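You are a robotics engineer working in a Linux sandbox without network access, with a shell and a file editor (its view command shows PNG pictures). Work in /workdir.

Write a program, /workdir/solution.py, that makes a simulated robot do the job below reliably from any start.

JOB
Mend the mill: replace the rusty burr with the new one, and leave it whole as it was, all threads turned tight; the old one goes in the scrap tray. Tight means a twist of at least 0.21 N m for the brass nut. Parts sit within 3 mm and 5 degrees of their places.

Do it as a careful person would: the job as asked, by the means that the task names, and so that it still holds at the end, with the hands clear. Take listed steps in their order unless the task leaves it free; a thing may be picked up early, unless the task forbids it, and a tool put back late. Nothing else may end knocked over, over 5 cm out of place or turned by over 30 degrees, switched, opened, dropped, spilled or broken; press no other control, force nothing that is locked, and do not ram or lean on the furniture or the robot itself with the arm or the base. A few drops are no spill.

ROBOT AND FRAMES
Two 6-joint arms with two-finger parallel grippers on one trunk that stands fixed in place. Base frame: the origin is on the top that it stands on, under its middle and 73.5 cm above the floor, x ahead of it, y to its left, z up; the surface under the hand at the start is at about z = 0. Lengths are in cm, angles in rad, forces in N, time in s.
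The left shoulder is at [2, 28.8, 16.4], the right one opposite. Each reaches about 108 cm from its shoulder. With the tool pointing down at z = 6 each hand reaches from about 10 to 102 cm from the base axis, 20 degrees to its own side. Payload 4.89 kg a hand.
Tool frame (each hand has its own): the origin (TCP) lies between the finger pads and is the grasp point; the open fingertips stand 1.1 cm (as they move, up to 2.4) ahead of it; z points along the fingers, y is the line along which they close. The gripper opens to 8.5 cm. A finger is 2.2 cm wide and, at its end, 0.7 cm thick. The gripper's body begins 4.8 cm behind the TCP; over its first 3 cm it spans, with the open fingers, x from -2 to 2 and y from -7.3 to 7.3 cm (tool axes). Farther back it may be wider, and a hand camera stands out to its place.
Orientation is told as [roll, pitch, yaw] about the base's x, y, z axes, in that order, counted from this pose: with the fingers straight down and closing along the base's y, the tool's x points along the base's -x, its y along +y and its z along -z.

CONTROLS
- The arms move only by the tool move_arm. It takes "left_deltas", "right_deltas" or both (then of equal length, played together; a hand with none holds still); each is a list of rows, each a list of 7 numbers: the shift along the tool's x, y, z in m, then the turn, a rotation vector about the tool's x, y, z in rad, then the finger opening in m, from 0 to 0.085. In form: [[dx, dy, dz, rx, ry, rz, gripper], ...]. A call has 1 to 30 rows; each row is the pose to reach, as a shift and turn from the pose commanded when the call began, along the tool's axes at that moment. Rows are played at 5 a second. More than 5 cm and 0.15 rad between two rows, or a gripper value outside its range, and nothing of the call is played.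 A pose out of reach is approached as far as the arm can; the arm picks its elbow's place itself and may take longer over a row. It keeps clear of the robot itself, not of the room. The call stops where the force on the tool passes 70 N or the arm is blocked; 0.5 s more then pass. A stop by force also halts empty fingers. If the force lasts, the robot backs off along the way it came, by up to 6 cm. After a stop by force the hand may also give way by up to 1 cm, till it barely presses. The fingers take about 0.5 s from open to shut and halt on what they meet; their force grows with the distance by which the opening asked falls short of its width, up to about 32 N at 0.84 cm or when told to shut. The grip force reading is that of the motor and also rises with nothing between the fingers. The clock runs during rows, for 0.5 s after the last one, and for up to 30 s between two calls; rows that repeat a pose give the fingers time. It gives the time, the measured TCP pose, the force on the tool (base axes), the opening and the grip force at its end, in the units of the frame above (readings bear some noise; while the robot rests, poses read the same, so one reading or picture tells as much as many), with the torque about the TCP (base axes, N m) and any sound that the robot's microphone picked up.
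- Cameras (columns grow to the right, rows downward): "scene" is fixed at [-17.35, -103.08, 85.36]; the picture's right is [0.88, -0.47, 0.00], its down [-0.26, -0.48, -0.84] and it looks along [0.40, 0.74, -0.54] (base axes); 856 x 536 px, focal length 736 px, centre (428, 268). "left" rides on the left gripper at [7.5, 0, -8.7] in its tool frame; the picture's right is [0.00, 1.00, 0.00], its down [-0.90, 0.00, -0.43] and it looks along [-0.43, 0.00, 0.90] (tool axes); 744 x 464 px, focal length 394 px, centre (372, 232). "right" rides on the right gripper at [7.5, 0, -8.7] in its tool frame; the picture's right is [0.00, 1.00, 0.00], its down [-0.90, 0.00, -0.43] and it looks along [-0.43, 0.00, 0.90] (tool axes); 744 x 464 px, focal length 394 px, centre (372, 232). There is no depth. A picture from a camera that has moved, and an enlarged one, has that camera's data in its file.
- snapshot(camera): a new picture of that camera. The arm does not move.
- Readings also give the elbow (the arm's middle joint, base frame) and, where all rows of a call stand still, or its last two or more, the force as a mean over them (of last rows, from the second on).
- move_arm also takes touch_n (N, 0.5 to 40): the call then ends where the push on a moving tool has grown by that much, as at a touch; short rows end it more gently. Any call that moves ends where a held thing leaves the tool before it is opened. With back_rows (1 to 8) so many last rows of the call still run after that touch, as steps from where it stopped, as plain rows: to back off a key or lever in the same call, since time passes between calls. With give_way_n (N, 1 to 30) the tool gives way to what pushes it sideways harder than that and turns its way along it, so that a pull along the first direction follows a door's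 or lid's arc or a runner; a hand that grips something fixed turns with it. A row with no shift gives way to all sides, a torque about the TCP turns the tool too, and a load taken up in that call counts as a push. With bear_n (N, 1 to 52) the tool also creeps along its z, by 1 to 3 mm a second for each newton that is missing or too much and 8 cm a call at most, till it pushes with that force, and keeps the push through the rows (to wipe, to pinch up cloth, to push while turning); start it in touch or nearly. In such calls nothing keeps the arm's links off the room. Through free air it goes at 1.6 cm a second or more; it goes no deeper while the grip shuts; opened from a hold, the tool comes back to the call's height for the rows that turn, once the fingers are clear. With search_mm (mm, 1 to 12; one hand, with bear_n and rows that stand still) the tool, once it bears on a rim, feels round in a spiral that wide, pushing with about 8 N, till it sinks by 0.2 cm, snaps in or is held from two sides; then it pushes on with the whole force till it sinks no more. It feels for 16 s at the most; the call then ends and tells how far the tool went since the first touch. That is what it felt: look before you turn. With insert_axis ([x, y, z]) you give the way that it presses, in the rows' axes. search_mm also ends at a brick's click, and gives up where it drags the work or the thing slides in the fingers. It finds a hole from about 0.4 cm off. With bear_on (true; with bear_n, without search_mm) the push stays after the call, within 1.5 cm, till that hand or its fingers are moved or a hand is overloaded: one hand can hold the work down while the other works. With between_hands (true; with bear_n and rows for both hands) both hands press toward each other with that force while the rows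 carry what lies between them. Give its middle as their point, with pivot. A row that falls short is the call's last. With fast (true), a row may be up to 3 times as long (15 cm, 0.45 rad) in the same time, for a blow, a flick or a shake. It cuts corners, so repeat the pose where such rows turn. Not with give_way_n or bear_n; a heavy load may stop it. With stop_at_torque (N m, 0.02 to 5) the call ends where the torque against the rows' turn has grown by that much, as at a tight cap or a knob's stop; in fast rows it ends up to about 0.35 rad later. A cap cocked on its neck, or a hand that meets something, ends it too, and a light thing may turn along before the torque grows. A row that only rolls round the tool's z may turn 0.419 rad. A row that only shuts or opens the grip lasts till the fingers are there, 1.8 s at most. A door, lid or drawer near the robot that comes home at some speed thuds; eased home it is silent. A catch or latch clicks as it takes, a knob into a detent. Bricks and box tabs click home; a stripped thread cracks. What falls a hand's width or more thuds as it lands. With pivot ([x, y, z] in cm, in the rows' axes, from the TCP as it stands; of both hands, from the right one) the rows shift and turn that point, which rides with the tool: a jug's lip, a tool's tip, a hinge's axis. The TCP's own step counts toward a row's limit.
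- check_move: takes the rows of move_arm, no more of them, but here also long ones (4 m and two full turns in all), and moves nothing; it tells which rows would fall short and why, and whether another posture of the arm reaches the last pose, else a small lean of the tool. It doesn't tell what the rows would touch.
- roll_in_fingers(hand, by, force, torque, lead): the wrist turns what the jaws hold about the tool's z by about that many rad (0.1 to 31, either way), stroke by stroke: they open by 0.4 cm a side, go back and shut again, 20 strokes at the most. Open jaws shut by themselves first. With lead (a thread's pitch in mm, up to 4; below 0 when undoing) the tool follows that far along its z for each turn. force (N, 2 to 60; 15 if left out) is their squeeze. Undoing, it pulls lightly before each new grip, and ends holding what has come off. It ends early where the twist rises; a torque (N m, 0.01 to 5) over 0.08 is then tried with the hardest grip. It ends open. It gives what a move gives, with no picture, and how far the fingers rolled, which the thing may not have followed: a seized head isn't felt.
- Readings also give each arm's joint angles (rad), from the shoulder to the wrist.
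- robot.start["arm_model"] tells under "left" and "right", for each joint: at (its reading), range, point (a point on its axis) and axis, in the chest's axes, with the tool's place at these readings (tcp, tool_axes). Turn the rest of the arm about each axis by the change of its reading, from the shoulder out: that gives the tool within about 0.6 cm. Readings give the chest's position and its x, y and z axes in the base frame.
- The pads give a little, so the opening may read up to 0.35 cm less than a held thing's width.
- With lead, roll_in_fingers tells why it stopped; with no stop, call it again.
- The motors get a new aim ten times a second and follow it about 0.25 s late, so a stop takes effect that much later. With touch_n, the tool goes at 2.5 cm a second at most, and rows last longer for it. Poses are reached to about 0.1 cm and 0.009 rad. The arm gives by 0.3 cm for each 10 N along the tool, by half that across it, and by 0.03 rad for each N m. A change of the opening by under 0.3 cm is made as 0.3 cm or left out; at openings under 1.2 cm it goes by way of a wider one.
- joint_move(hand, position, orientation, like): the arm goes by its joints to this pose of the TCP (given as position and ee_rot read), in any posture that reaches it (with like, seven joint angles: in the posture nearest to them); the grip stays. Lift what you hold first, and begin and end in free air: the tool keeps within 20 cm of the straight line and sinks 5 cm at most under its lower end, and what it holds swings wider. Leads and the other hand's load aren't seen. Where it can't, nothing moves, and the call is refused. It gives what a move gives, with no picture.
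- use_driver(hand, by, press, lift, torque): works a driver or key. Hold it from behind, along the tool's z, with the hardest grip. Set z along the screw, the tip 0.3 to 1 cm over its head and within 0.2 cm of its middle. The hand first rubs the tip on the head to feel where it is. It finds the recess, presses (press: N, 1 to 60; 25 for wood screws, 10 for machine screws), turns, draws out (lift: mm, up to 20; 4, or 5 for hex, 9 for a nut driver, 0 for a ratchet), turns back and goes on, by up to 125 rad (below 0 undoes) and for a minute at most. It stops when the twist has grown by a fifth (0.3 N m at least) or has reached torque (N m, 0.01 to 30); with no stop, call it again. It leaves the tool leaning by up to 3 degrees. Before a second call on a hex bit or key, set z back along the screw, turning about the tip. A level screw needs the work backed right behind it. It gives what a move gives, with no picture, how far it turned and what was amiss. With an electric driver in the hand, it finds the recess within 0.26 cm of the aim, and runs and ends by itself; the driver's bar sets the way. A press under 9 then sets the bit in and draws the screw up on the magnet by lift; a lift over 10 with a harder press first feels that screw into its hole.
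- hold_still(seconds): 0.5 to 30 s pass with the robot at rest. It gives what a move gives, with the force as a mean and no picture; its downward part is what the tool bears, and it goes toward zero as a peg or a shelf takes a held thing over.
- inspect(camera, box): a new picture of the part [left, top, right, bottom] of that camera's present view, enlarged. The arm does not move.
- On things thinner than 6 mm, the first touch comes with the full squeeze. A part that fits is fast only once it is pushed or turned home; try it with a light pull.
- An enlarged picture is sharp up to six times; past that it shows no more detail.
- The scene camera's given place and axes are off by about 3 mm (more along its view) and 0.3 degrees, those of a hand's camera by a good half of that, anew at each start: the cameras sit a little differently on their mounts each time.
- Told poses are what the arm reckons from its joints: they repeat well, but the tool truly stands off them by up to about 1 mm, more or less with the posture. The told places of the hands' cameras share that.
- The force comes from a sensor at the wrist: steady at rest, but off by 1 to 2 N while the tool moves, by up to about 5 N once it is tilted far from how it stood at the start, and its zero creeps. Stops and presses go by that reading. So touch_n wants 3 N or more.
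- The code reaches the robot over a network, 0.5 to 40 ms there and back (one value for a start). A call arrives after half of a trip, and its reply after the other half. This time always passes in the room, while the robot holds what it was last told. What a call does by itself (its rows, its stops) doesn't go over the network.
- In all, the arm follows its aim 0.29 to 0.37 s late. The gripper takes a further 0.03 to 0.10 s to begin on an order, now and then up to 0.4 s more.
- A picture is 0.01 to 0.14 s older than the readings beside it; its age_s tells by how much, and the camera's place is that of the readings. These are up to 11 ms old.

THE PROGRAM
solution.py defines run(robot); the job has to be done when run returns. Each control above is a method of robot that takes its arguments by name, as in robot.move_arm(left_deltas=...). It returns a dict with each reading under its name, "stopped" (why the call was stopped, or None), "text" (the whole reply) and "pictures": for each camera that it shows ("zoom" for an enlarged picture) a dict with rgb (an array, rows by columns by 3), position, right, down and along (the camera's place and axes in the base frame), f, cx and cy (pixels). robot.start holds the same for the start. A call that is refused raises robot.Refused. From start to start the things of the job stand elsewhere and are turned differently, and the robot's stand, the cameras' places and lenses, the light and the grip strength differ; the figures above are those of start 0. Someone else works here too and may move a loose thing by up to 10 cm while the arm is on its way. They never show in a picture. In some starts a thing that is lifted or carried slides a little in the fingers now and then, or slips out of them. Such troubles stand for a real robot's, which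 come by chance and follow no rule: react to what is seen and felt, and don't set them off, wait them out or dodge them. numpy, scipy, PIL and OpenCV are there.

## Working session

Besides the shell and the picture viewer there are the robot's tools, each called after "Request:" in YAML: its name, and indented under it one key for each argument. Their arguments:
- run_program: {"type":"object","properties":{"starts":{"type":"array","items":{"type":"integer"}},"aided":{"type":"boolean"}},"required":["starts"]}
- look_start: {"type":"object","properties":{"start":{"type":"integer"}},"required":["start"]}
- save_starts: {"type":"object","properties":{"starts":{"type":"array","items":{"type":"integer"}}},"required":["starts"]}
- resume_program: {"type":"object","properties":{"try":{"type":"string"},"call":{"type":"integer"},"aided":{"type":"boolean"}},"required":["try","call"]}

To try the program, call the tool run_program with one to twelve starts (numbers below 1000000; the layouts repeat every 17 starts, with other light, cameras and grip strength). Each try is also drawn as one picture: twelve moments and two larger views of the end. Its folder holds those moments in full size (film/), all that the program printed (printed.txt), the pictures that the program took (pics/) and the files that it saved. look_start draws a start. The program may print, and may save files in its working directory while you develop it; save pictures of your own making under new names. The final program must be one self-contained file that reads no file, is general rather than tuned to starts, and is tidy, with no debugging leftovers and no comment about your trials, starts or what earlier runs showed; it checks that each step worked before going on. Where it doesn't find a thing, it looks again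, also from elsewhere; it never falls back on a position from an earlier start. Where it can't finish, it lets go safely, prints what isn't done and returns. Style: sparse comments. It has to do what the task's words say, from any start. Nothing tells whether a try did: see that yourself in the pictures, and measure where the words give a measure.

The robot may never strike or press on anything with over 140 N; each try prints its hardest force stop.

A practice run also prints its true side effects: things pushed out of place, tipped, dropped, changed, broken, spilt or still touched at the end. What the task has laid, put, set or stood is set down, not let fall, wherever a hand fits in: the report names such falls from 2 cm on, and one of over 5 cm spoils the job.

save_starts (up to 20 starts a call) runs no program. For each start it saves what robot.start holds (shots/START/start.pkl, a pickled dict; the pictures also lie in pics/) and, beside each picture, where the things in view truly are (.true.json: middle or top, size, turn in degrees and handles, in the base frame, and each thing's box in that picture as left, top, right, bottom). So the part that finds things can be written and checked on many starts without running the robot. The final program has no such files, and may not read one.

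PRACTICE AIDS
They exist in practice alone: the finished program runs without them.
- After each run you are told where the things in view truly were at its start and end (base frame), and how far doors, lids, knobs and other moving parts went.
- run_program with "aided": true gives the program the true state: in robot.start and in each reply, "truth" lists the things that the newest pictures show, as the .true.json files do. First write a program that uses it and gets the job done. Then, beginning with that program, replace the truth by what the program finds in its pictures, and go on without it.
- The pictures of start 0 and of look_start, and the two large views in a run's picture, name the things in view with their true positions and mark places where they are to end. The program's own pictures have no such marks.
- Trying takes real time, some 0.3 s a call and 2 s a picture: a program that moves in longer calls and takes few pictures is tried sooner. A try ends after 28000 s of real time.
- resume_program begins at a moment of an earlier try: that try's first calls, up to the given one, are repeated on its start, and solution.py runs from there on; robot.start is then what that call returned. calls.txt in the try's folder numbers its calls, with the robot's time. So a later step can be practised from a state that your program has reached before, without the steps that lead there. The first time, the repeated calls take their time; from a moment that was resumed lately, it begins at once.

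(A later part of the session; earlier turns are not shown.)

```bash
cd /workdir; cat src/a_vision.py
```

```text
"""Replace the mill's burr. Lengths are in cm, angles in rad, poses in the base frame.

The right hand does all the work. Every part is located by fitting its edge model to
pictures of the hand camera, both where it rests and while it is held.
"""
import heapq
import itertools
from contextlib import suppress
from functools import cached_property, lru_cache

import cv2
import numpy as np
from scipy.ndimage import distance_transform_edt
from scipy.spatial.transform import Rotation

PI = np.pi
UP = np.array([0.0, 0.0, 1.0])


# ---------------------------------------------------------------- geometry

def wrap(angle, period=2 * PI):
    return (angle + period / 2) % period - period / 2


def unit(v):
    return v / np.maximum(np.linalg.norm(v, axis=-1, keepdims=True), 1e-9)


def turn(rotvec):
    return cv2.Rodrigues(np.asarray(rotvec, float))[0]


def heading(yaw):
    return np.stack([np.cos(yaw), np.sin(yaw), np.zeros_like(yaw)], -1)


def steps(half, step):
    count = int(np.ceil(half / step - 1e-6))
    return np.arange(-count, count + 1) * step


def grid(*axes):
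    return np.stack(np.meshgrid(*axes, indexing="ij"), -1).reshape(-1, len(axes)).astype(float)


class Pose:
    def __init__(self, p=(0, 0, 0), R=np.eye(3)):
        self.p, self.R = np.array(p, float), np.array(R, float)

    def __matmul__(self, other):
        return Pose(self(other.p), self.R @ other.R)

    def __call__(self, points):
        return np.asarray(points) @ self.R.T + self.p

    @property
    def inverse(self):
        return Pose(-self.R.T @ self.p, self.R.T)

    @property
    def yaw(self):
        return np.arctan2(self.R[1, 0] - self.R[0, 1], self.R[0, 0] + self.R[1, 1])

    @property
    def tilt(self):
        return np.arccos(np.clip(self.R[2, 2], -1, 1))

    def shifted(self, shift):
        return Pose(self.p + shift, self.R)

    def raised(self, height):
        return self.shifted(height * UP)

    def at_height(self, z):
        return self.raised(z - self.p[2])

    def backed(self, distance):
        return self.shifted(distance * self.R[:, 2])

    def spun(self, angle):
        return self @ upright(yaw=angle)

    def turned(self, rotvec, pivot):
        rotation = turn(rotvec)
        return Pose(pivot + rotation @ (self.p - pivot), rotation @ self.R)


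def upright(p=(0, 0, 0), yaw=0.0, pitch=0.0):
    return Pose(p, turn(yaw * UP) @ turn([0, pitch, 0]))


def standing(direction):
    """The least turn that makes this direction point up."""
    return turn(unit(np.cross(direction, UP) + [0, 1e-6, 0]) * np.arccos(np.clip(direction[2], -1, 1)))


def directions(tilt, count):
    return np.sin(tilt) * heading(np.arange(count) * 2 * PI / count) + np.cos(tilt) * UP


def apart(a, b):
    return np.linalg.norm((a - b)[..., :2], axis=-1)


# ---------------------------------------------------------------- part models
# An edge point holds its place, its tangent and the normals of the two faces beside it;
# it shows where just one of these faces the camera. Creases are made to show always.

TOP, CREASE, BOTTOM = 1, 0, -1


def edge(points, tangents, kind):
    tangents = unit(tangents)
    cap = np.tile(UP * (kind or 1), (len(points), 1))
    return np.hstack([points, tangents, cap, np.cross(tangents, UP) if kind else -cap])


def ring(radius, z, count, kind=CREASE, x=0.0):
    out = heading(np.arange(count) * 2 * PI / count)
    return edge(radius * out + [x, 0, z], np.cross(UP, out), kind)


def line(start, end, count, kind=CREASE):
    span = np.subtract(end, start)
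    return edge(start + np.linspace(0.12, 0.88, count)[:, None] * span, np.tile(span, (count, 1)), kind)


def square(half, z, count, kind=CREASE):
    corners = [(half, half, z), (-half, half, z), (-half, -half, z), (half, -half, z)]
    return np.vstack([line(corners[i - 1], corners[i], count, kind) for i in range(4)])


def flutes(radius, depth, number, z):
    a = np.arange(number * 6) * 2 * PI / (number * 6)
    r, out = (radius + depth * np.cos(number * a))[:, None], heading(a)
    return edge(r * out + z * UP, r * np.cross(UP, out) - (depth * number * np.sin(number * a))[:, None] * out, CREASE)


def wall(r0, r1, z0, z1, count, x=0.0):
    """The outline of a cone or cylinder, from whichever side it is seen."""
    a, t = grid(np.arange(60) * PI / 30, np.linspace(0.1, 0.9, count)).T
    along = (r1 - r0) * heading(a) + (z1 - z0) * UP
    faces = [(z1 - z0) * heading(a + side * PI / 60) + (r0 - r1) * UP for side in (-1, 1)]
    return np.hstack([r0 * heading(a) + [x, 0, z0] + t[:, None] * along, unit(along), *faces])


class Solid:
    """A box or, with radii (outer and inner, at foot and top), the ring that fills that box."""

    def __init__(self, low, high, radii=None):
        self.low, self.high, self.radii = np.minimum(low, high), np.maximum(low, high), radii

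    def holds(self, points, skin):
        if self.radii is None:
            return np.ones(points.shape[:-1], bool)
        t = (points[..., 2] - self.low[2]) / (self.high[2] - self.low[2])
        r = np.linalg.norm(points[..., :2] - (self.low + self.high)[:2] / 2, axis=-1)
        out0, out1, in0, in1 = self.radii
        return (r < out0 + t * (out1 - out0) - skin) & (r > in0 + t * (in1 - in0) + (skin if in0 else -1))

    def count(self, points):
        return self.holds(points[((points > self.low) & (points < self.high)).all(1)], 0).sum()

    def hides(self, points, eye, skin=0.05):
        ray = eye - points + 1e-9
        a, b = (self.low + skin - points) / ray, (self.high - skin - points) / ray
        enter, leave = np.maximum(np.minimum(a, b).max(1), 0), np.minimum(np.maximum(a, b).min(1), 1)
        hit = enter < leave
        if self.radii is not None and hit.any():
            t = np.linspace(enter[hit], leave[hit], 12, axis=1)[..., None]
            hit[hit] = self.holds(points[hit, None] + t * ray[hit, None], skin).any(1)
        return hit

    def samples(self, step=0.7):
        points = grid(*[np.linspace(a, b, int((b - a) / step) + 2) for a, b in zip(self.low, self.high)])
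        return points[self.holds(points, -0.3 * step)]


def block(half, z0, z1):
    return Solid((-half, -half, z0), (half, half, z1))


def lathe(r0, r1, z0, z1, bore=(0, 0), x=0.0):
    r = max(r0, r1)
    return Solid((x - r, -r, z0), (x + r, r, z1), (r0, r1, *bore))


class Shape:
    """Round edges do not depend on the part's yaw; keyed ones repeat with its period.

    The patch is where its colour is read. Rests are the directions in it that can point up
    while it lies on the table: upright, on its side, upside down.
    """

    def __init__(self, round_edges, keyed_edges, period, solids, patch, rests=()):
        self.edges = np.vstack(round_edges + keyed_edges)
        self.keyed = np.arange(len(self.edges)) >= sum(map(len, round_edges))
        self.round = bool(round_edges)
        self.period, self.solids, self.patch = period, solids, np.vstack(patch)[:, :3]
        self.rests = [np.reshape(rest, (-1, 3)) for rest in (UP, *rests)]
        self.bulk = np.vstack([solid.samples(0.7) for solid in solids])
        self.radius = np.linalg.norm(self.bulk[:, :2], axis=1).max()
        self.middle = (self.bulk.min(0) + self.bulk.max(0)) / 2
        self.extent = np.linalg.norm(self.bulk - self.middle, axis=1).max()

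    @cached_property
    def fine(self):
        return np.vstack([solid.samples(0.28) for solid in self.solids])


PLATE_Z, SHOULDER_Z, STUD_Z = 8.5, 18.4, 20.7
EAR_X = (-4.7, 4.7)

BASE = Shape(
    [],
    [ring(0.3, STUD_Z, 16), ring(0.59, SHOULDER_Z, 20, TOP), square(6.56, 8.46, 14, TOP), square(6.58, 7.8, 14, BOTTOM)]
    + [ring(0.18, 9.95, 8, x=x) for x in EAR_X],
    PI / 2,
    [block(8.15, 0, 1.4), block(6, 1.4, 7.8), block(6.56, 7.8, 8.46), Solid((-2, -8.3, 1.4), (2, 8.3, 2.9)),
     lathe(0.6, 0.6, PLATE_Z, SHOULDER_Z), lathe(0.4, 0.4, SHOULDER_Z, STUD_Z - 0.15)]
    + [lathe(0.2, 0.2, PLATE_Z, 9.85, x=x) for x in EAR_X],
    [square(6.0, PLATE_Z, 8)])
BURR = Shape(
    [ring(0.68, 9.8, 28), ring(1.5, 8.45, 36), ring(1.5, 3.0, 36), ring(2.95, 0.03, 40), ring(0.68, 0, 16),
     wall(1.5, 1.5, 3.0, 8.45, 10), wall(2.95, 1.6, 0, 3.0, 5)],
    [square(0.97, 9.78, 8)],
    PI / 2,
    [lathe(2.9, 1.5, 0, 3.0), lathe(1.5, 1.5, 3.0, 8.45), block(0.97, 8.45, 9.78)],
    [ring(1.52, z, 12) for z in (4, 5.5, 7)] + [ring(0.85, 9.82, 12)],
    [directions(1.74, 24)])
HOPPER = Shape(
    [ring(5.6, 7.4, 56), ring(5.18, 7.4, 56), ring(5.18, 5.85, 48), ring(5.6, 5.8, 48, BOTTOM), ring(2.1, 3.0, 28),
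     ring(3.78, 0, 36, BOTTOM), ring(3.3, 0, 36), wall(3.78, 3.6, 0, 2.9, 5), wall(2.5, 5.6, 3.0, 5.85, 6)],
    [e for x in EAR_X for e in (ring(1.02, 0.84, 24, TOP, x), ring(1.02, 0, 24, BOTTOM, x), ring(0.45, 0.84, 14, x=x))],
    PI,
    [lathe(5.6, 5.6, 5.8, 7.4, (5.18, 5.18)), lathe(2.5, 5.6, 3.0, 5.85, (2.1, 5.18)),
     lathe(3.78, 3.6, 0, 2.9, (3.3, 2.3))] + [lathe(1.02, 1.02, 0, 0.84, (0.42, 0.42), x) for x in EAR_X],
    [ring(5.39, 7.42, 32), ring(5.0, 5.2, 16)],
    [directions(1.27, 24), -UP])
CRANK = Shape(
    [],
    [square(1.68, 1.37, 8, TOP), square(1.68, 0.03, 8, BOTTOM), square(1.09, 1.39, 6), square(1.09, 0, 6),
     wall(1.38, 1.38, 2.5, 3.8, 3, 9.8), ring(1.35, 3.95, 24, TOP, 9.8)]
    + [line(*[(x, side * 0.78, z) for x in (5.2 + 3.4 * side, 5.2 - 3.4 * side)], 16, kind)
       for side in (-1, 1) for z, kind in ((0.8, TOP), (0.1, BOTTOM))],
    2 * PI,
    [Solid((-1.68, side * 1.09, 0), (1.68, side * 1.68, 1.38)) for side in (-1, 1)]
    + [Solid((side * 1.09, -1.68, 0), (side * 1.68, 1.68, 1.38)) for side in (-1, 1)]
    + [Solid((1.6, -0.78, 0.1), (10.6, 0.78, 0.8)), lathe(0.6, 1.38, 0.8, 2.4, x=9.8), lathe(1.38, 1.35, 2.4, 4.0, x=9.8)],
    [line((2, 0, z), (8, 0, z), 12) for z in (0.08, 0.82)] + [square(1.4, z, 3) for z in (-0.02, 1.4)],
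    [[(0.03, side, 0) for side in (-1, 1)], (0.24, 0, -0.97)])
SPACER = Shape(
    [ring(1.405, 0.9, 56), ring(0.51, 0.9, 24), ring(1.405, 0, 36, BOTTOM), ring(0.51, 0, 24), wall(1.405, 1.405, 0, 0.9, 3)],
    [], 0,
    [lathe(1.4, 1.4, 0, 0.9, (0.45, 0.45))],
    [ring(0.95, z, 16) for z in (-0.02, 0.92)],
    [directions(PI / 2, 24)])
NUT = Shape(
    [ring(1.5, 1.7, 32), ring(0.49, 1.7, 16), ring(1.5, 0, 20, BOTTOM), ring(0.49, 0, 16), wall(1.53, 1.53, 0, 1.7, 4)],
    [flutes(1.495, 0.065, 16, 1.7)], PI / 8,
    [lathe(1.44, 1.44, 0, 1.7, (0.45, 0.45))],
    [ring(1.0, z, 16) for z in (-0.02, 1.72)] + [ring(1.5, 0.85, 12)],
    [directions(PI / 2, 24)])
TRAY = Shape(
    [], [square(6.0, 2.8, 10, TOP), square(5.8, 0, 10, BOTTOM), square(5.74, 2.8, 10, BOTTOM)], PI / 2,
    [Solid((-6, side * 5.7, 0), (6, side * 6, 2.8)) for side in (-1, 1)]
    + [Solid((side * 5.7, -6, 0), (side * 6, 6, 2.8)) for side in (-1, 1)] + [block(5.8, 0, 0.4)],
    [square(4.2, 0.42, 5)])

# Hue in degrees and saturation, each from and to.
GREEN, COPPER, BRASS = (90, 200, 0.12, 1), (10, 42, 0.35, 1), (33, 65, 0.4, 1)
RED, RUST, STEEL = (-25, 15, 0.35, 1), (-25, 35, 0.25, 1), (-60, 300, 0, 0.27)


class Body:
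    """Its pose is None while it is not known; last_seen is then the pose that it had."""

    def __init__(self, name, shape, colour, pose=None):
        self.name, self.shape, self.colour, self.pose = name, shape, colour, pose
        self.last_seen = None

    @property
    def place(self):
        return (self.pose or self.last_seen).p

    @property
    def middle(self):
        return self.pose(self.shape.middle)

    @property
    def top(self):
        return self.pose(self.shape.bulk)[:, 2].max()

    def lose(self):
        self.pose, self.last_seen = None, self.pose or self.last_seen


# ---------------------------------------------------------------- seeing
# The hand frame is the tool frame turned over, so that its z is up while the fingers point down.

TOOL_AXES = np.diag([-1.0, 1.0, -1.0])
CAMERA_PITCH = 0.4449
CAMERA = Pose((-7.51, 0, 8.73), turn([0, -CAMERA_PITCH, 0]) @ [[0, 1, 0], [1, 0, 0], [0, 0, -1]])
FOCAL, WIDTH, HEIGHT = 394.3, 744, 464


def finger_reach(opening):
    return np.sqrt(5.715 ** 2 - (opening / 2 - 0.6) ** 2) - 3.33


def finger_solids(opening):
    tip, y = -finger_reach(opening), opening / 2
    boxes = [((-1.2, y, tip - 0.1), (1.2, y + 0.9, tip + 3.9)), ((-1.0, y + 0.7, tip + 0.3), (1.0, y + 2.3, tip + 4)),
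             ((-1.7, y, tip + 3.5), (1.7, y + 3.3, 4.2)), ((-1.7, y, 4.2), (1.7, 7.5, 7))]
    return [Solid(np.multiply(a, (1, side, 1)), np.multiply(b, (1, side, 1))) for a, b in boxes for side in (-1, 1)]


def doubled(normals):
    return np.c_[normals[:, 0] ** 2 - normals[:, 1] ** 2, 2 * normals[:, 0] * normals[:, 1]]


def balanced(weights, normals, balance):
    """The sum of the edge points' weights, less what they have in excess along one direction."""
    return weights.sum(-1) - balance * np.linalg.norm(weights @ doubled(normals), axis=-1)


class View:
    """A picture with the hand's pose. The mount's error is an array shared by all views."""

    def __init__(self, picture, hand, opening, mount_error):
        self.rgb = np.asarray(picture["rgb"], np.float32)
        self.f, self.centre = picture["f"], np.array([picture["cx"], picture["cy"]]) - 0.5
        self.hand, self.mount_error = hand, mount_error
        self.in_front = [(finger_solids(opening), hand)]
        self.slopes = self.gradients(self.rgb)
        self.noise = max(0.6, float(np.median(np.linalg.norm(self.slopes[0][::4, ::4], axis=2))))
        self.fields = {}

    @staticmethod
    def gradients(image):
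        smooth = cv2.GaussianBlur(image, (0, 0), 0.8)
        return [cv2.Sobel(smooth, cv2.CV_32F, dx, 1 - dx, scale=1 / 8) for dx in (1, 0)]

    def camera(self, extra=0.0):
        error = self.mount_error + extra
        return self.hand @ Pose(CAMERA.p + error[:3], turn(error[3:]) @ CAMERA.R)

    def project(self, points, extra=0.0):
        seen = self.camera(extra).inverse(points)
        return self.centre + self.f * seen[..., :2] / np.maximum(seen[..., 2:], 0.1)

    def scale(self, point):
        return self.f / max(self.camera().inverse(point)[2], 1.0)

    def shows(self, points, occluders):
        eye, pixels = self.camera().p, self.project(points)
        clear = ((pixels > 3) & (pixels < np.array(self.rgb.shape[1::-1]) - 4)).all(1)
        for solids, pose in [*self.in_front, *occluders]:
            local, local_eye = pose.inverse(points), pose.inverse(eye)
            for solid in solids:
                if clear.any():
                    clear[clear] = ~solid.hides(local[clear], local_eye)
        return clear

    def outline(self, shape, pose, others, rough=False):
        """The shape's visible edge points, in its own frame, and their normals in the picture."""
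        edges = shape.edges[~shape.keyed] if rough else shape.edges
        sight = pose.inverse(self.camera().p) - edges[:, :3]
        edges = edges[(sight * edges[:, 6:9]).sum(1) * (sight * edges[:, 9:]).sum(1) <= 0]
        edges = edges[self.shows(pose(edges[:, :3]), [(shape.solids, pose), *others])]
        along = unit(self.project(pose(edges[:, :3] + 0.01 * edges[:, 3:6])) - self.project(pose(edges[:, :3])))
        return edges[:, :3], along[:, ::-1] * (-1, 1)

    @staticmethod
    def sample(image, pixels):
        pixels = pixels.astype(np.float32)
        return cv2.remap(image, pixels[..., 0], pixels[..., 1], cv2.INTER_LINEAR)

    def edge_offsets(self, pixels, normals, reach):
        """How far along each normal the likeliest edge lies; nan where there is none."""
        offsets = steps(reach + 1, 1.0)
        across = pixels[:, None] + normals[:, None] * offsets[:, None]
        sideways = normals[:, None, ::-1] * (-1, 1)
        slope = sum(self.sample(self.slopes[axis], across + shift * sideways) * normals[:, axis, None, None]
                    for axis in (0, 1) for shift in (-1.5, 0, 1.5))
        strength = np.linalg.norm(slope, axis=2) / 3
        before, here, after = strength[:, :-2], strength[:, 1:-1], strength[:, 2:]
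        peaks = (here >= before) & (here > after) & (here > 2.5 * self.noise)
        merit = peaks * np.sqrt(here) * np.exp(-1.2 * (offsets[1:-1] / reach) ** 2)
        best = np.arange(len(pixels)), merit.argmax(1)
        fraction = 0.5 * (before - after)[best] / np.minimum((before + after - 2 * here)[best], -1e-6)
        return np.where(merit[best] > 0, offsets[1:-1][best[1]] + fraction, np.nan)

    def edge_match(self, pixels, normals, tolerance):
        """Near 1 where an edge with that normal lies within so many pixels, near 0 in clutter."""
        level = max(0, round(2 * np.log2(tolerance / 2)))
        shrink = 2 ** (-level / 2)
        if level not in self.fields:
            gx, gy = self.gradients(cv2.resize(self.rgb, None, fx=shrink, fy=shrink, interpolation=cv2.INTER_AREA))
            xx, yy, xy = (gx * gx).sum(2), (gy * gy).sum(2), (gx * gy).sum(2)
            field = np.dstack([xx - yy, 2 * xy]) / (xx + yy + 25)[..., None]
            self.fields[level] = cv2.GaussianBlur(field, (0, 0), 0.8)
        return (self.sample(self.fields[level], (pixels + 0.5) * shrink - 0.5) * doubled(normals)).sum(2)

    @cached_property
    def bare(self):
        """The wide, grey patches without edges."""
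        steepness = np.linalg.norm(np.dstack(self.slopes), axis=2)
        smooth = cv2.erode(np.uint8(steepness < max(5.0, 4 * self.noise)), np.ones((3, 3)))
        _, labels = cv2.connectedComponents(smooth, connectivity=4)
        bare = np.zeros(labels.shape, np.float32)
        for label in np.flatnonzero(np.bincount(labels.ravel())[1:] > 0.03 * labels.size) + 1:
            colour = self.rgb[labels == label].mean(0)
            bare[labels == label] = colour.min() > max(60, 0.72 * colour.max())
        return bare

    def shows_bare_top(self, points, occluders=()):
        return self.shows(points, occluders) & (self.sample(self.bare, self.project(points)[None])[0] > 0.5)


def occluders(bodies):
    return [(body.shape.solids, body.pose) for body in bodies]


def search(views, shape, poses, shifts, step, others=(), rough=False, balance=0.6):
    """For each pose, the best of its shifts; as (score, pose), the best first."""
    found, others = [], occluders(others)
    for pose in poses:
        total, count = np.zeros(len(shifts)), 20
        for view in views:
            points, normals = view.outline(shape, pose, others, rough)
            if len(points):
                pixels = view.project(pose(points) + shifts[:, None])
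                matches = view.edge_match(pixels, normals, step * view.scale(pose(shape.middle)))
                total += balanced(matches, normals, balance)
                count += balanced(np.ones(len(points)), normals, balance)
        found.append((total.max() / count, pose.shifted(shifts[total.argmax()])))
    return sorted(found, key=lambda item: -item[0])


def colour_share(views, body, pose, others=()):
    """The share of the body's visible surface that has its colour."""
    points, hiding = pose(body.shape.patch), [(body.shape.solids, pose), *occluders(others)]
    colours = [view.sample(view.rgb, view.project(points)[None])[0][view.shows(points, hiding)] for view in views]
    colours = np.vstack(colours)
    if len(colours) < 4:
        return 1.0
    hue, saturation, _ = cv2.cvtColor(colours[None] / 255, cv2.COLOR_RGB2HSV)[0].T
    hue, (low, high, dull, vivid) = (hue + 60) % 360 - 60, body.colour
    return np.mean((hue >= low) & (hue <= high) & (saturation >= dull) & (saturation <= vivid))


# How far a fit may stray from its first guess: shifts along, and turns about, the base axes.
RESTING = (0.5, 0.5, 0.004, 0.0002, 0.0002, 0.1)
SEATED = (0.3, 0.3, 0.1, 0.02, 0.02, 0.1)
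FREE = (0.5, 0.5, 0.5, 0.1, 0.1, 0.1)


def fit(views, items, others=(), reaches=(0.15, 0.08, 0.05, 0.04), calibrate=False):
    """Fits (shape, pose, spread) items to the pictures' edges, and the camera's mount if asked.

    Returns (share of the edge points that were matched, pose) for each item.
    """
    spread = np.concatenate([item[2] for item in items] + [[0.2] * 3 + [0.003] * 3] * calibrate)
    x, others = np.zeros(len(spread)), occluders(others)

    def placed(x, i):
        shape, pose, _ = items[i]
        return pose.turned(x[6 * i + 3:6 * i + 6], pose(shape.middle)).shifted(x[6 * i:6 * i + 3])

    def misses(x, match):
        view, i, points, targets, normals, noise = match
        return ((view.project(placed(x, i)(points), x[-6:] * calibrate) - targets) * normals).sum(1) / noise

    for reach in reaches:
        matches, visible = [], np.full(len(items), 10.0)
        for view, i in itertools.product(views, range(len(items))):
            shape, pose = items[i][0], placed(x, i)
            hiding = others + [(items[j][0].solids, placed(x, j)) for j in range(len(items)) if j != i]
            points, normals = view.outline(shape, pose, hiding)
            if len(points):
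                scale, pixels = view.scale(pose(shape.middle)), view.project(pose(points), x[-6:] * calibrate)
                offsets = view.edge_offsets(pixels, normals, max(2.5, reach * scale))
                ok = ~np.isnan(offsets)
                targets = (pixels + normals * offsets[:, None])[ok]
                matches.append((view, i, points[ok], targets, normals[ok], np.hypot(0.6, 0.015 * scale)))
                visible[i] += len(points)
        for _ in range(4):
            normal, right = np.diag(spread ** -2.0), -x / spread ** 2
            for match in matches:
                miss, slopes = misses(x, match), np.zeros((len(match[2]), len(x)))
                for k in [*range(6 * match[1], 6 * match[1] + 6), *range(6 * len(items), len(x))]:
                    slopes[:, k] = (misses(x + 1e-4 * np.eye(len(x))[k], match) - miss) / 1e-4
                weighted = slopes.T * 0.3 / (1 + (miss * 0.04 / reach) ** 2)
                normal, right = normal + weighted @ slopes, right - weighted @ miss
            x = x + np.linalg.solve(normal, right)
    matched = np.zeros(len(items))
    for match in matches:
        matched[match[1]] += np.sum(np.abs(misses(x, match)) < 2)
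    if calibrate:
        views[0].mount_error += x[-6:]
    return [(matched[i] / visible[i], placed(x, i)) for i in range(len(items))]
```

```bash
cd /workdir; cat src/b_hand.py src/c_room.py
```

```text
# ---------------------------------------------------------------- the arm

class Unfinished(Exception):
    """The job cannot go on."""


class Mishap(Exception):
    """A step failed and may be tried again."""


OPEN, OUT_OF_REACH = 8.5, "a pose is out of reach"
ARM_BASE, WRIST_OFFSET, WRIST_RANGE, WALL_X = np.array([6.0, -42.0]), 13.3, 2.8, 72


def from_state(state):
    return Pose(state[:3], Rotation.from_euler("xyz", state[3:]).as_matrix())


def arm_yaw(point):
    x, y = point[:2] - ARM_BASE
    return np.arctan2(y, x) - np.arcsin(min(1.0, WRIST_OFFSET / np.hypot(x, y)))


def is_roomy(point, margin=21):
    """Whether it lies clear of the arm's own foot and of the wall behind the table."""
    return apart(point[:2], ARM_BASE) > margin and point[0] < WALL_X - 6


def to_state(pose):
    """Position, roll, pitch and the yaw that lies within the wrist's turn."""
    roll, pitch, yaw = Rotation.from_matrix(pose.R).as_euler("xyz")
    return np.r_[pose.p, roll, pitch, arm_yaw(pose.p) + wrap(yaw - arm_yaw(pose.p))]


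def wrist_turn(pose):
    return abs(to_state(pose)[5] - arm_yaw(pose.p))


def between(start, goal, pace, turn_pace=0.13):
    change = goal - start
    angle = np.linalg.norm(change[3:5]) + abs(change[5])
    count = max(1, int(np.ceil(max(np.linalg.norm(change[:3]) / pace, angle / turn_pace))))
    return np.linspace(start, goal, count + 1)[1:]


def as_rows(start, states, opening):
    rows, previous = [], np.zeros(3)
    for state in states:
        move = from_state(start).inverse @ from_state(state)
        rotvec = Rotation.from_matrix(move.R).as_rotvec()
        previous = min(rotvec, rotvec - 2 * PI * unit(rotvec), key=lambda v: np.linalg.norm(v - previous))
        rows.append(np.r_[TOOL_AXES @ move.p / 100, TOOL_AXES @ previous, opening / 100].tolist())
    return rows


class Hand:
    """The right hand. Rows count from the pose last commanded, which is kept in `aim`."""

    def __init__(self, robot):
        self.robot, self.reading = robot, dict(robot.start)
        self.mount_error, self.bias = np.zeros(6), np.zeros(6)
        self.opening = min(self.width, OPEN)
        self.take_in(robot.start["pictures"]["right"])
        self.aim = self.state

    def call(self, control, **arguments):
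        reply = getattr(self.robot, control)(**arguments)
        self.reading.update(reply)
        return reply

    @property
    def state(self):
        state = np.r_[self.reading["right_position"], self.reading["right_ee_rot"]] + self.bias
        joints = self.reading["right_joint angles"]
        state[5] = joints[0] - joints[-1] + wrap(state[5] - joints[0] + joints[-1])
        return state

    @property
    def pose(self):
        return from_state(self.state)

    @property
    def width(self):
        return self.reading["right_gripper_width"]

    @property
    def force(self):
        return np.array(self.reading["right_contact_force"])

    def take_in(self, picture):
        axes = np.transpose([picture["right"], picture["down"], picture["along"]])
        pose = Pose(picture["position"], Rotation.from_matrix(axes).as_matrix()) @ CAMERA.inverse
        difference = to_state(pose) - self.state
        self.bias += np.r_[difference[:3], wrap(difference[3:])]
        return View(picture, pose, self.width, self.mount_error)

    def look(self, points=None):
        """A picture, enlarged round the points if any are given."""
        if points is not None:
            seen = (self.pose @ CAMERA).inverse(points)
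            size = np.array([WIDTH, HEIGHT])
            pixels = size / 2 + FOCAL * seen[:, :2] / np.maximum(seen[:, 2:], 1)
            share = max(((np.ptp(pixels, axis=0) + 30) / size).max(), 1 / 4)
            if share < 0.8:
                corner = np.clip((pixels.min(0) + pixels.max(0) - share * size) / 2, 0, (1 - share) * size)
                box = np.r_[corner, corner + share * size].round().astype(int).tolist()
                return self.take_in(self.call("inspect", camera="right", box=box)["pictures"]["zoom"])
        return self.take_in(self.call("snapshot", camera="right")["pictures"]["right"])

    def play(self, states, rest=0, **options):
        """Plays the states as rows. Returns why that ended early, or None."""
        for first in range(0, len(states), 24):
            part = list(states[first:first + 24])
            part += part[-1:] * rest * (first + 24 >= len(states))
            reply = self.call("move_arm", right_deltas=as_rows(self.aim, part, self.opening), **options)
            short = "out of reach" in reply["text"] and np.abs((self.state - part[-1]) * (1, 1, 1, 9, 9, 9)).max() > 0.5
            ended, way = reply["stopped"] or (OUT_OF_REACH if short else None), part[-1] - self.aim
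            if not ended:
                self.aim = part[-1]
            elif "touch_n" in options and "on the row" in reply["text"] and way[:3].any():
                self.aim = self.aim + way * ((self.state - self.aim)[:3] @ way[:3]) / (way[:3] @ way[:3])
            else:
                self.aim = self.state
            if ended:
                return ended

    def go(self, *poses, pace=3.0, rest=1):
        """Through free air by straight legs. The aim is then drawn toward where the hand came to stand."""
        states = [self.aim]
        for pose in poses:
            if len(poses) == 1 or np.abs(to_state(pose) - states[-1]).max() > 0.02:
                states += list(between(states[-1], to_state(pose), pace))
        ended = self.play(states[1:], rest)
        if ended:
            raise Mishap(ended)
        self.aim += 0.4 * (self.state - self.aim)

    def align(self, pose, tolerance=0.05):
        """Goes there, and corrects until the hand stands that close sideways."""
        self.go(pose, pace=2.0)
        for _ in range(5):
            miss = to_state(pose) - self.state
            if np.linalg.norm(miss[:2]) < tolerance:
                return
            self.go(from_state(self.aim + 0.8 * miss))

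    def feel(self, shift, push=4.0, pace=0.3):
        """A slow, straight move. Returns whether a touch ended it."""
        ended = self.play(between(self.aim, self.aim + np.r_[shift, 0, 0, 0], pace), touch_n=push)
        if ended and ("left the tool" in ended or ended == OUT_OF_REACH):
            raise Mishap(ended)
        return bool(ended)

    def descend(self, z, push=4.0):
        return self.feel((z - self.aim[2]) * UP, push)

    def spin(self, yaw, pace=0.4, **options):
        """Rolls about the tool's own axis to that yaw. Returns whether it was stopped."""
        by = yaw - self.aim[5]
        angles = np.linspace(0, by, int(abs(by) / pace) + 2)[1:]
        rows = [[0, 0, 0, 0, 0, -angle, self.opening / 100] for angle in angles.tolist()]
        stopped = self.call("move_arm", right_deltas=rows, **options)["stopped"]
        self.aim = to_state(from_state(self.aim).spun(self.state[5] - self.aim[5] if stopped else by))
        return bool(stopped)

    def twist(self):
        """The torque about the vertical, as a mean of several readings."""
        return np.mean([self.call("hold_still", seconds=0.5)["right_torque"][2] for _ in range(4)])

    def grip(self, opening):
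        self.opening = min(opening, OPEN)
        self.play([self.aim], rest=2)

    def reaches(self, *poses):
        if not all(is_roomy(pose.backed(18.5).p) for pose in poses):
            return False
        states = [self.aim]
        for pose in poses:
            states += list(between(states[-1], to_state(pose), 20.0, 1.0))
        try:
            return "fall short" not in self.robot.check_move(right_deltas=as_rows(self.aim, states[1:], self.opening))["text"]
        except self.robot.Refused:
            return False


def park_left(robot):
    start = np.r_[robot.start["left_position"], robot.start["left_ee_rot"]]
    states = between(start, np.array([45, 63, 52, 0, 0, 0.5]), 4.0)
    for first in range(0, len(states), 30):
        robot.move_arm(left_deltas=as_rows(start, states[first:first + 30], OPEN))
        start = states[first:first + 30][-1]


# ---------------------------------------------------------------- free space

@lru_cache(maxsize=None)
def hand_bulk(opening, step=1.5):
    body = [Solid((-2, -7.3, 4.8), (2, 7.3, 5)), lathe(4.4, 4.4, 6.5, 7), lathe(3.2, 3.2, 6.5, 12, x=-8),
            lathe(4.4, 4.4, 12, 12.5)]
    fingers = finger_solids(opening)
    return np.vstack([solid.samples(step) for solid in fingers[:4]]
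                     + [solid.samples(step + 0.5) for solid in fingers[4:] + body])


def wrist_bulk(hand):
    centre = hand.backed(18.5).p
    forward, left = heading(arm_yaw(centre) + np.array([0, PI / 2]))
    joint = centre - 10 * unit(np.cross(left, hand.R[:, 2]))
    links = np.array([centre, joint, joint - 6.5 * left, joint - WRIST_OFFSET * left,
                      joint - WRIST_OFFSET * left - 8 * forward + 1.5 * UP])
    return (links[:, None] + 4.5 * directions(PI / 2, 6) - 5 * np.sin(hand.tilt) * UP).reshape(-1, 3)


def overlap(points, bodies):
    """How many of the points lie in the bodies or in the table."""
    count = np.sum(points[:, 2] < -0.05)
    for body in bodies:
        local = body.pose.inverse(points[np.linalg.norm(points - body.middle, axis=1) < body.shape.extent + 0.3])
        count += sum(solid.count(local) for solid in body.shape.solids) if len(local) else 0
    return count


class Relief:
    """The heights of the bodies on the table, on a grid."""

    LOW, HIGH = np.array([-5, -60, 0]), np.array([80, 50, 60])

    def __init__(self, step, bodies=()):
        self.step, self.size = step, ((self.HIGH - self.LOW) / step).astype(int)
        self.ground = self.heights = np.zeros(self.size[:2])
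        Relief.furnish(self, bodies)

    def index(self, points):
        cells = np.clip(np.round((points - self.LOW) / self.step).astype(int), 0, self.size - 1)
        return tuple(np.moveaxis(cells, -1, 0))

    def furnish(self, bodies):
        self.heights = self.ground.copy()
        for body in bodies:
            points = body.pose(body.shape.fine)
            np.maximum.at(self.heights, self.index(points)[:2], points[:, 2])

    def landing(self, points):
        """By how much each set of points has to rise to rest on the relief."""
        return (self.heights[self.index(points)[:2]] - points[..., 2]).max(-1)


class Room(Relief):
    """Where the table is bare, and how far any point is from what stands on it."""

    CLUTTER_HEIGHT, WALL_HEIGHT, TRUNK_X, TRUNK_HEIGHT = 28, 40, 7, 12

    def __init__(self, views, bodies):
        super().__init__(1)
        cells = grid(np.arange(self.size[0]), np.arange(self.size[1]), [0]) + self.LOW
        seen, bare = np.zeros((2, len(cells)), bool)
        for view in views:
            seen |= view.shows(cells, occluders(bodies))
            bare |= view.shows_bare_top(cells, occluders(bodies))
        clutter = cv2.morphologyEx(np.uint8(seen & ~bare).reshape(self.size[:2]), cv2.MORPH_OPEN, np.ones((5, 5)))
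        self.ground = np.where(clutter, self.CLUTTER_HEIGHT, -1.0)
        trunk = self.ground[:self.TRUNK_X - self.LOW[0]]
        trunk[:], self.ground[WALL_X - self.LOW[0]:] = trunk.clip(self.TRUNK_HEIGHT), self.WALL_HEIGHT
        self.bare, self.distance = bare.reshape(self.size[:2]), None
        self.furnish(bodies)

    def furnish(self, bodies):
        super().furnish(bodies)
        self.distance = distance_transform_edt(np.arange(self.size[2]) > self.heights[..., None] + 0.5)

    def risk(self, hand, bulk):
        """A cost for how near hand and wrist come to anything, the more for what is not part of the job."""
        points = np.vstack([hand(bulk), wrist_bulk(hand)])
        cells = self.index(points)
        return 3 * max(4 - self.distance[cells].min(), 0) + 40 * np.any(points[:, 2] < self.ground[cells[:2]])

    def clear_height(self, hand, bulk, margin):
        """The least height, from the hand's own upward, at which it keeps that margin."""
        x, y, z = self.index(np.vstack([hand(bulk), wrist_bulk(hand)]))
        rises = np.arange(max(1, 47 - hand.p[2]), dtype=int)
        clear = self.distance[x, y, np.minimum(z + rises[:, None], self.size[2] - 1)].min(1) >= margin
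        return hand.p[2] + max(rises[clear].min(initial=rises[-1]), margin - 1.5 - hand(bulk)[:, 2].min())

    def bare_margins(self, points):
        return distance_transform_edt(self.bare)[self.index(points)[:2]].min(-1)

    def is_cluttered(self, tile):
        return (self.ground[self.index(tile + grid([-3, 3], [-3, 3], [0]))[:2]] == self.CLUTTER_HEIGHT).all()

    def avoid(self, points):
        self.bare[self.index(points)[:2]] = False


# ---------------------------------------------------------------- finding

NO_SHIFT = np.zeros((1, 3))


def match(views, body, guesses, reach, step, others, spread=RESTING):
    """Searches round the guesses and fits the best. Returns how well it fits, and the pose."""
    shifts = grid(steps(reach, step), steps(reach, step), [0])
    pose = search(views, body.shape, guesses, shifts, step, others)[0][1]
    reaches = sorted({2 * step, step, min(step, 0.05), 0.04}, reverse=True)
    (share, pose), = fit(views, [(body.shape, pose, spread)], others, reaches)
    return share * (colour_share(views, body, pose, others) > 0.4), pose


def spins(shape, pose, step):
    return [pose.spun(a) for a in np.arange(0, shape.period or 0.01, min(2 * step / shape.radius, 0.2))]


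def attitudes(shape, ups, step):
    """The turns of the shape, about a step apart at its ends, in which one of these directions points up."""
    found = []
    for up in ups:
        span = 2 * PI * np.hypot(*up[:2]) if shape.round else shape.period if up[2] == 1 else 2 * PI
        count = max(1, int(np.ceil(span / min(3 * step / shape.extent, 0.5))))
        whole = 2 * PI if shape.round else span
        found += [turn(k * whole / count * UP) @ standing(up) for k in range(count)]
    return found


def resting_ups(shape):
    return np.vstack([rest[:1] if shape.round else rest for rest in shape.rests])


def leaning_ups(shape):
    tilts = np.linspace(0, PI, 10)
    return np.vstack([directions(tilt, 1 if shape.round else 1 + int(15 * np.sin(tilt))) for tilt in tilts])


def busy_tiles(views):
    """The middles of the 8 cm squares of the table that are in view and not all bare."""
    cells = grid(steps(4, 0.8), steps(4, 0.8), [0])
    return [tile for tile in grid(np.arange(12, 66, 8), np.arange(-48, 41, 8), [0])
            if any(view.shows(tile[None], []) for view in views)
            and not np.any([view.shows_bare_top(tile + cells) for view in views], axis=0).all()]


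def scan(views, body, ups, centres, others, reach=4.0):
    """Tries the body at rest round each centre, also under what overhangs; as (score, pose), the best first."""
    shape, found = body.shape, []
    step = 0.4 if shape.extent < 8 else 0.7
    reliefs = [Relief(step, [other for other in others if other.pose.p[2] < z]) for z in (1, PLATE_Z + 1, 99)]
    shifts = grid(steps(reach, step), steps(reach, step), [0])
    probes = shape.bulk[::1 + len(shape.bulk) // 250]
    for rotation, centre in itertools.product(attitudes(shape, ups, step), centres):
        pose, lower = Pose((centre - rotation @ shape.middle) * (1, 1, 0), rotation), -99
        for relief in reliefs:
            rises = relief.landing(pose(probes) + shifts[:, None])
            new, lower = rises > lower + 0.5, rises
            if new.any():
                level = np.median(rises[new])
                found += search(views, shape, [pose.raised(level)], (shifts + (rises - level)[:, None] * UP)[new], step,
                                rough=shape.round)
    return sorted(found, key=lambda item: -item[0])


def distinct(views, body, found, others, least):
    """Of those that score that much in full view, show the body's colour and lie apart, the best first."""
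    shape, kept = body.shape, []
    poses = [pose for _, pose in sorted(found, key=lambda item: -item[0])[:60]]
    for score, pose in search(views, shape, poses, NO_SHIFT, 0.4, others, rough=shape.round):
        if (score > least and all(apart(pose(shape.middle), other(shape.middle)) > 2.5 for other in kept)
                and colour_share(views, body, pose, others) > 0.3):
            kept.append(pose)
    return kept


def refine(views, body, pose, others):
    """Climbs to the pose that fits best, in any attitude. Returns how well it fits, and the pose."""
    shape, nudges = body.shape, np.vstack([np.zeros(3), np.eye(3), -np.eye(3)])
    for step in (0.4, 0.4, 0.4, 0.2, 0.2, 0.2, 0.1, 0.1):
        poses = [pose.turned(nudge * min(2 * step / shape.extent, 0.25), pose(shape.middle)) for nudge in nudges]
        pose = search(views, shape, poses, grid(*[steps(3 * step, step)] * 3), step, others, rough=shape.round)[0][1]
    return match(views, body, spins(shape, pose, 0.05) if shape.round else [pose], 0.1, 0.1, others, FREE)


def locate(views, body, guess, others, can_lean):
    """The pose near the guess that these close views bear out, or None."""
    shape, options, middle = body.shape, [], guess(body.shape.middle)

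    def weigh(share, pose, favour=1.0):
        (score, _), = search(views, shape, [pose], NO_SHIFT, 0.1, others, balance=1.0)
        options.append((favour * score * (share > 0), pose))

    if can_lean:
        weigh(*refine(views, body, guess, others))
        if options[0][0] < 0.55:
            for _, pose in scan(views, body, leaning_ups(shape), [middle], others, reach=2.8)[:4]:
                weigh(*refine(views, body, pose, others))
        guess = max(options, key=lambda item: item[0])[1]
    if guess.tilt < 0.15 and guess.p[2] < 0.25 or not can_lean:
        turns = spins(shape, upright(guess.p * (1, 1, 0), guess.yaw), 0.15)
        weigh(*match(views, body, turns, 0.8, 0.1, others), favour=1.15)
    score, pose = max(options, key=lambda item: item[0])
    return pose if score > 0.38 else None
```

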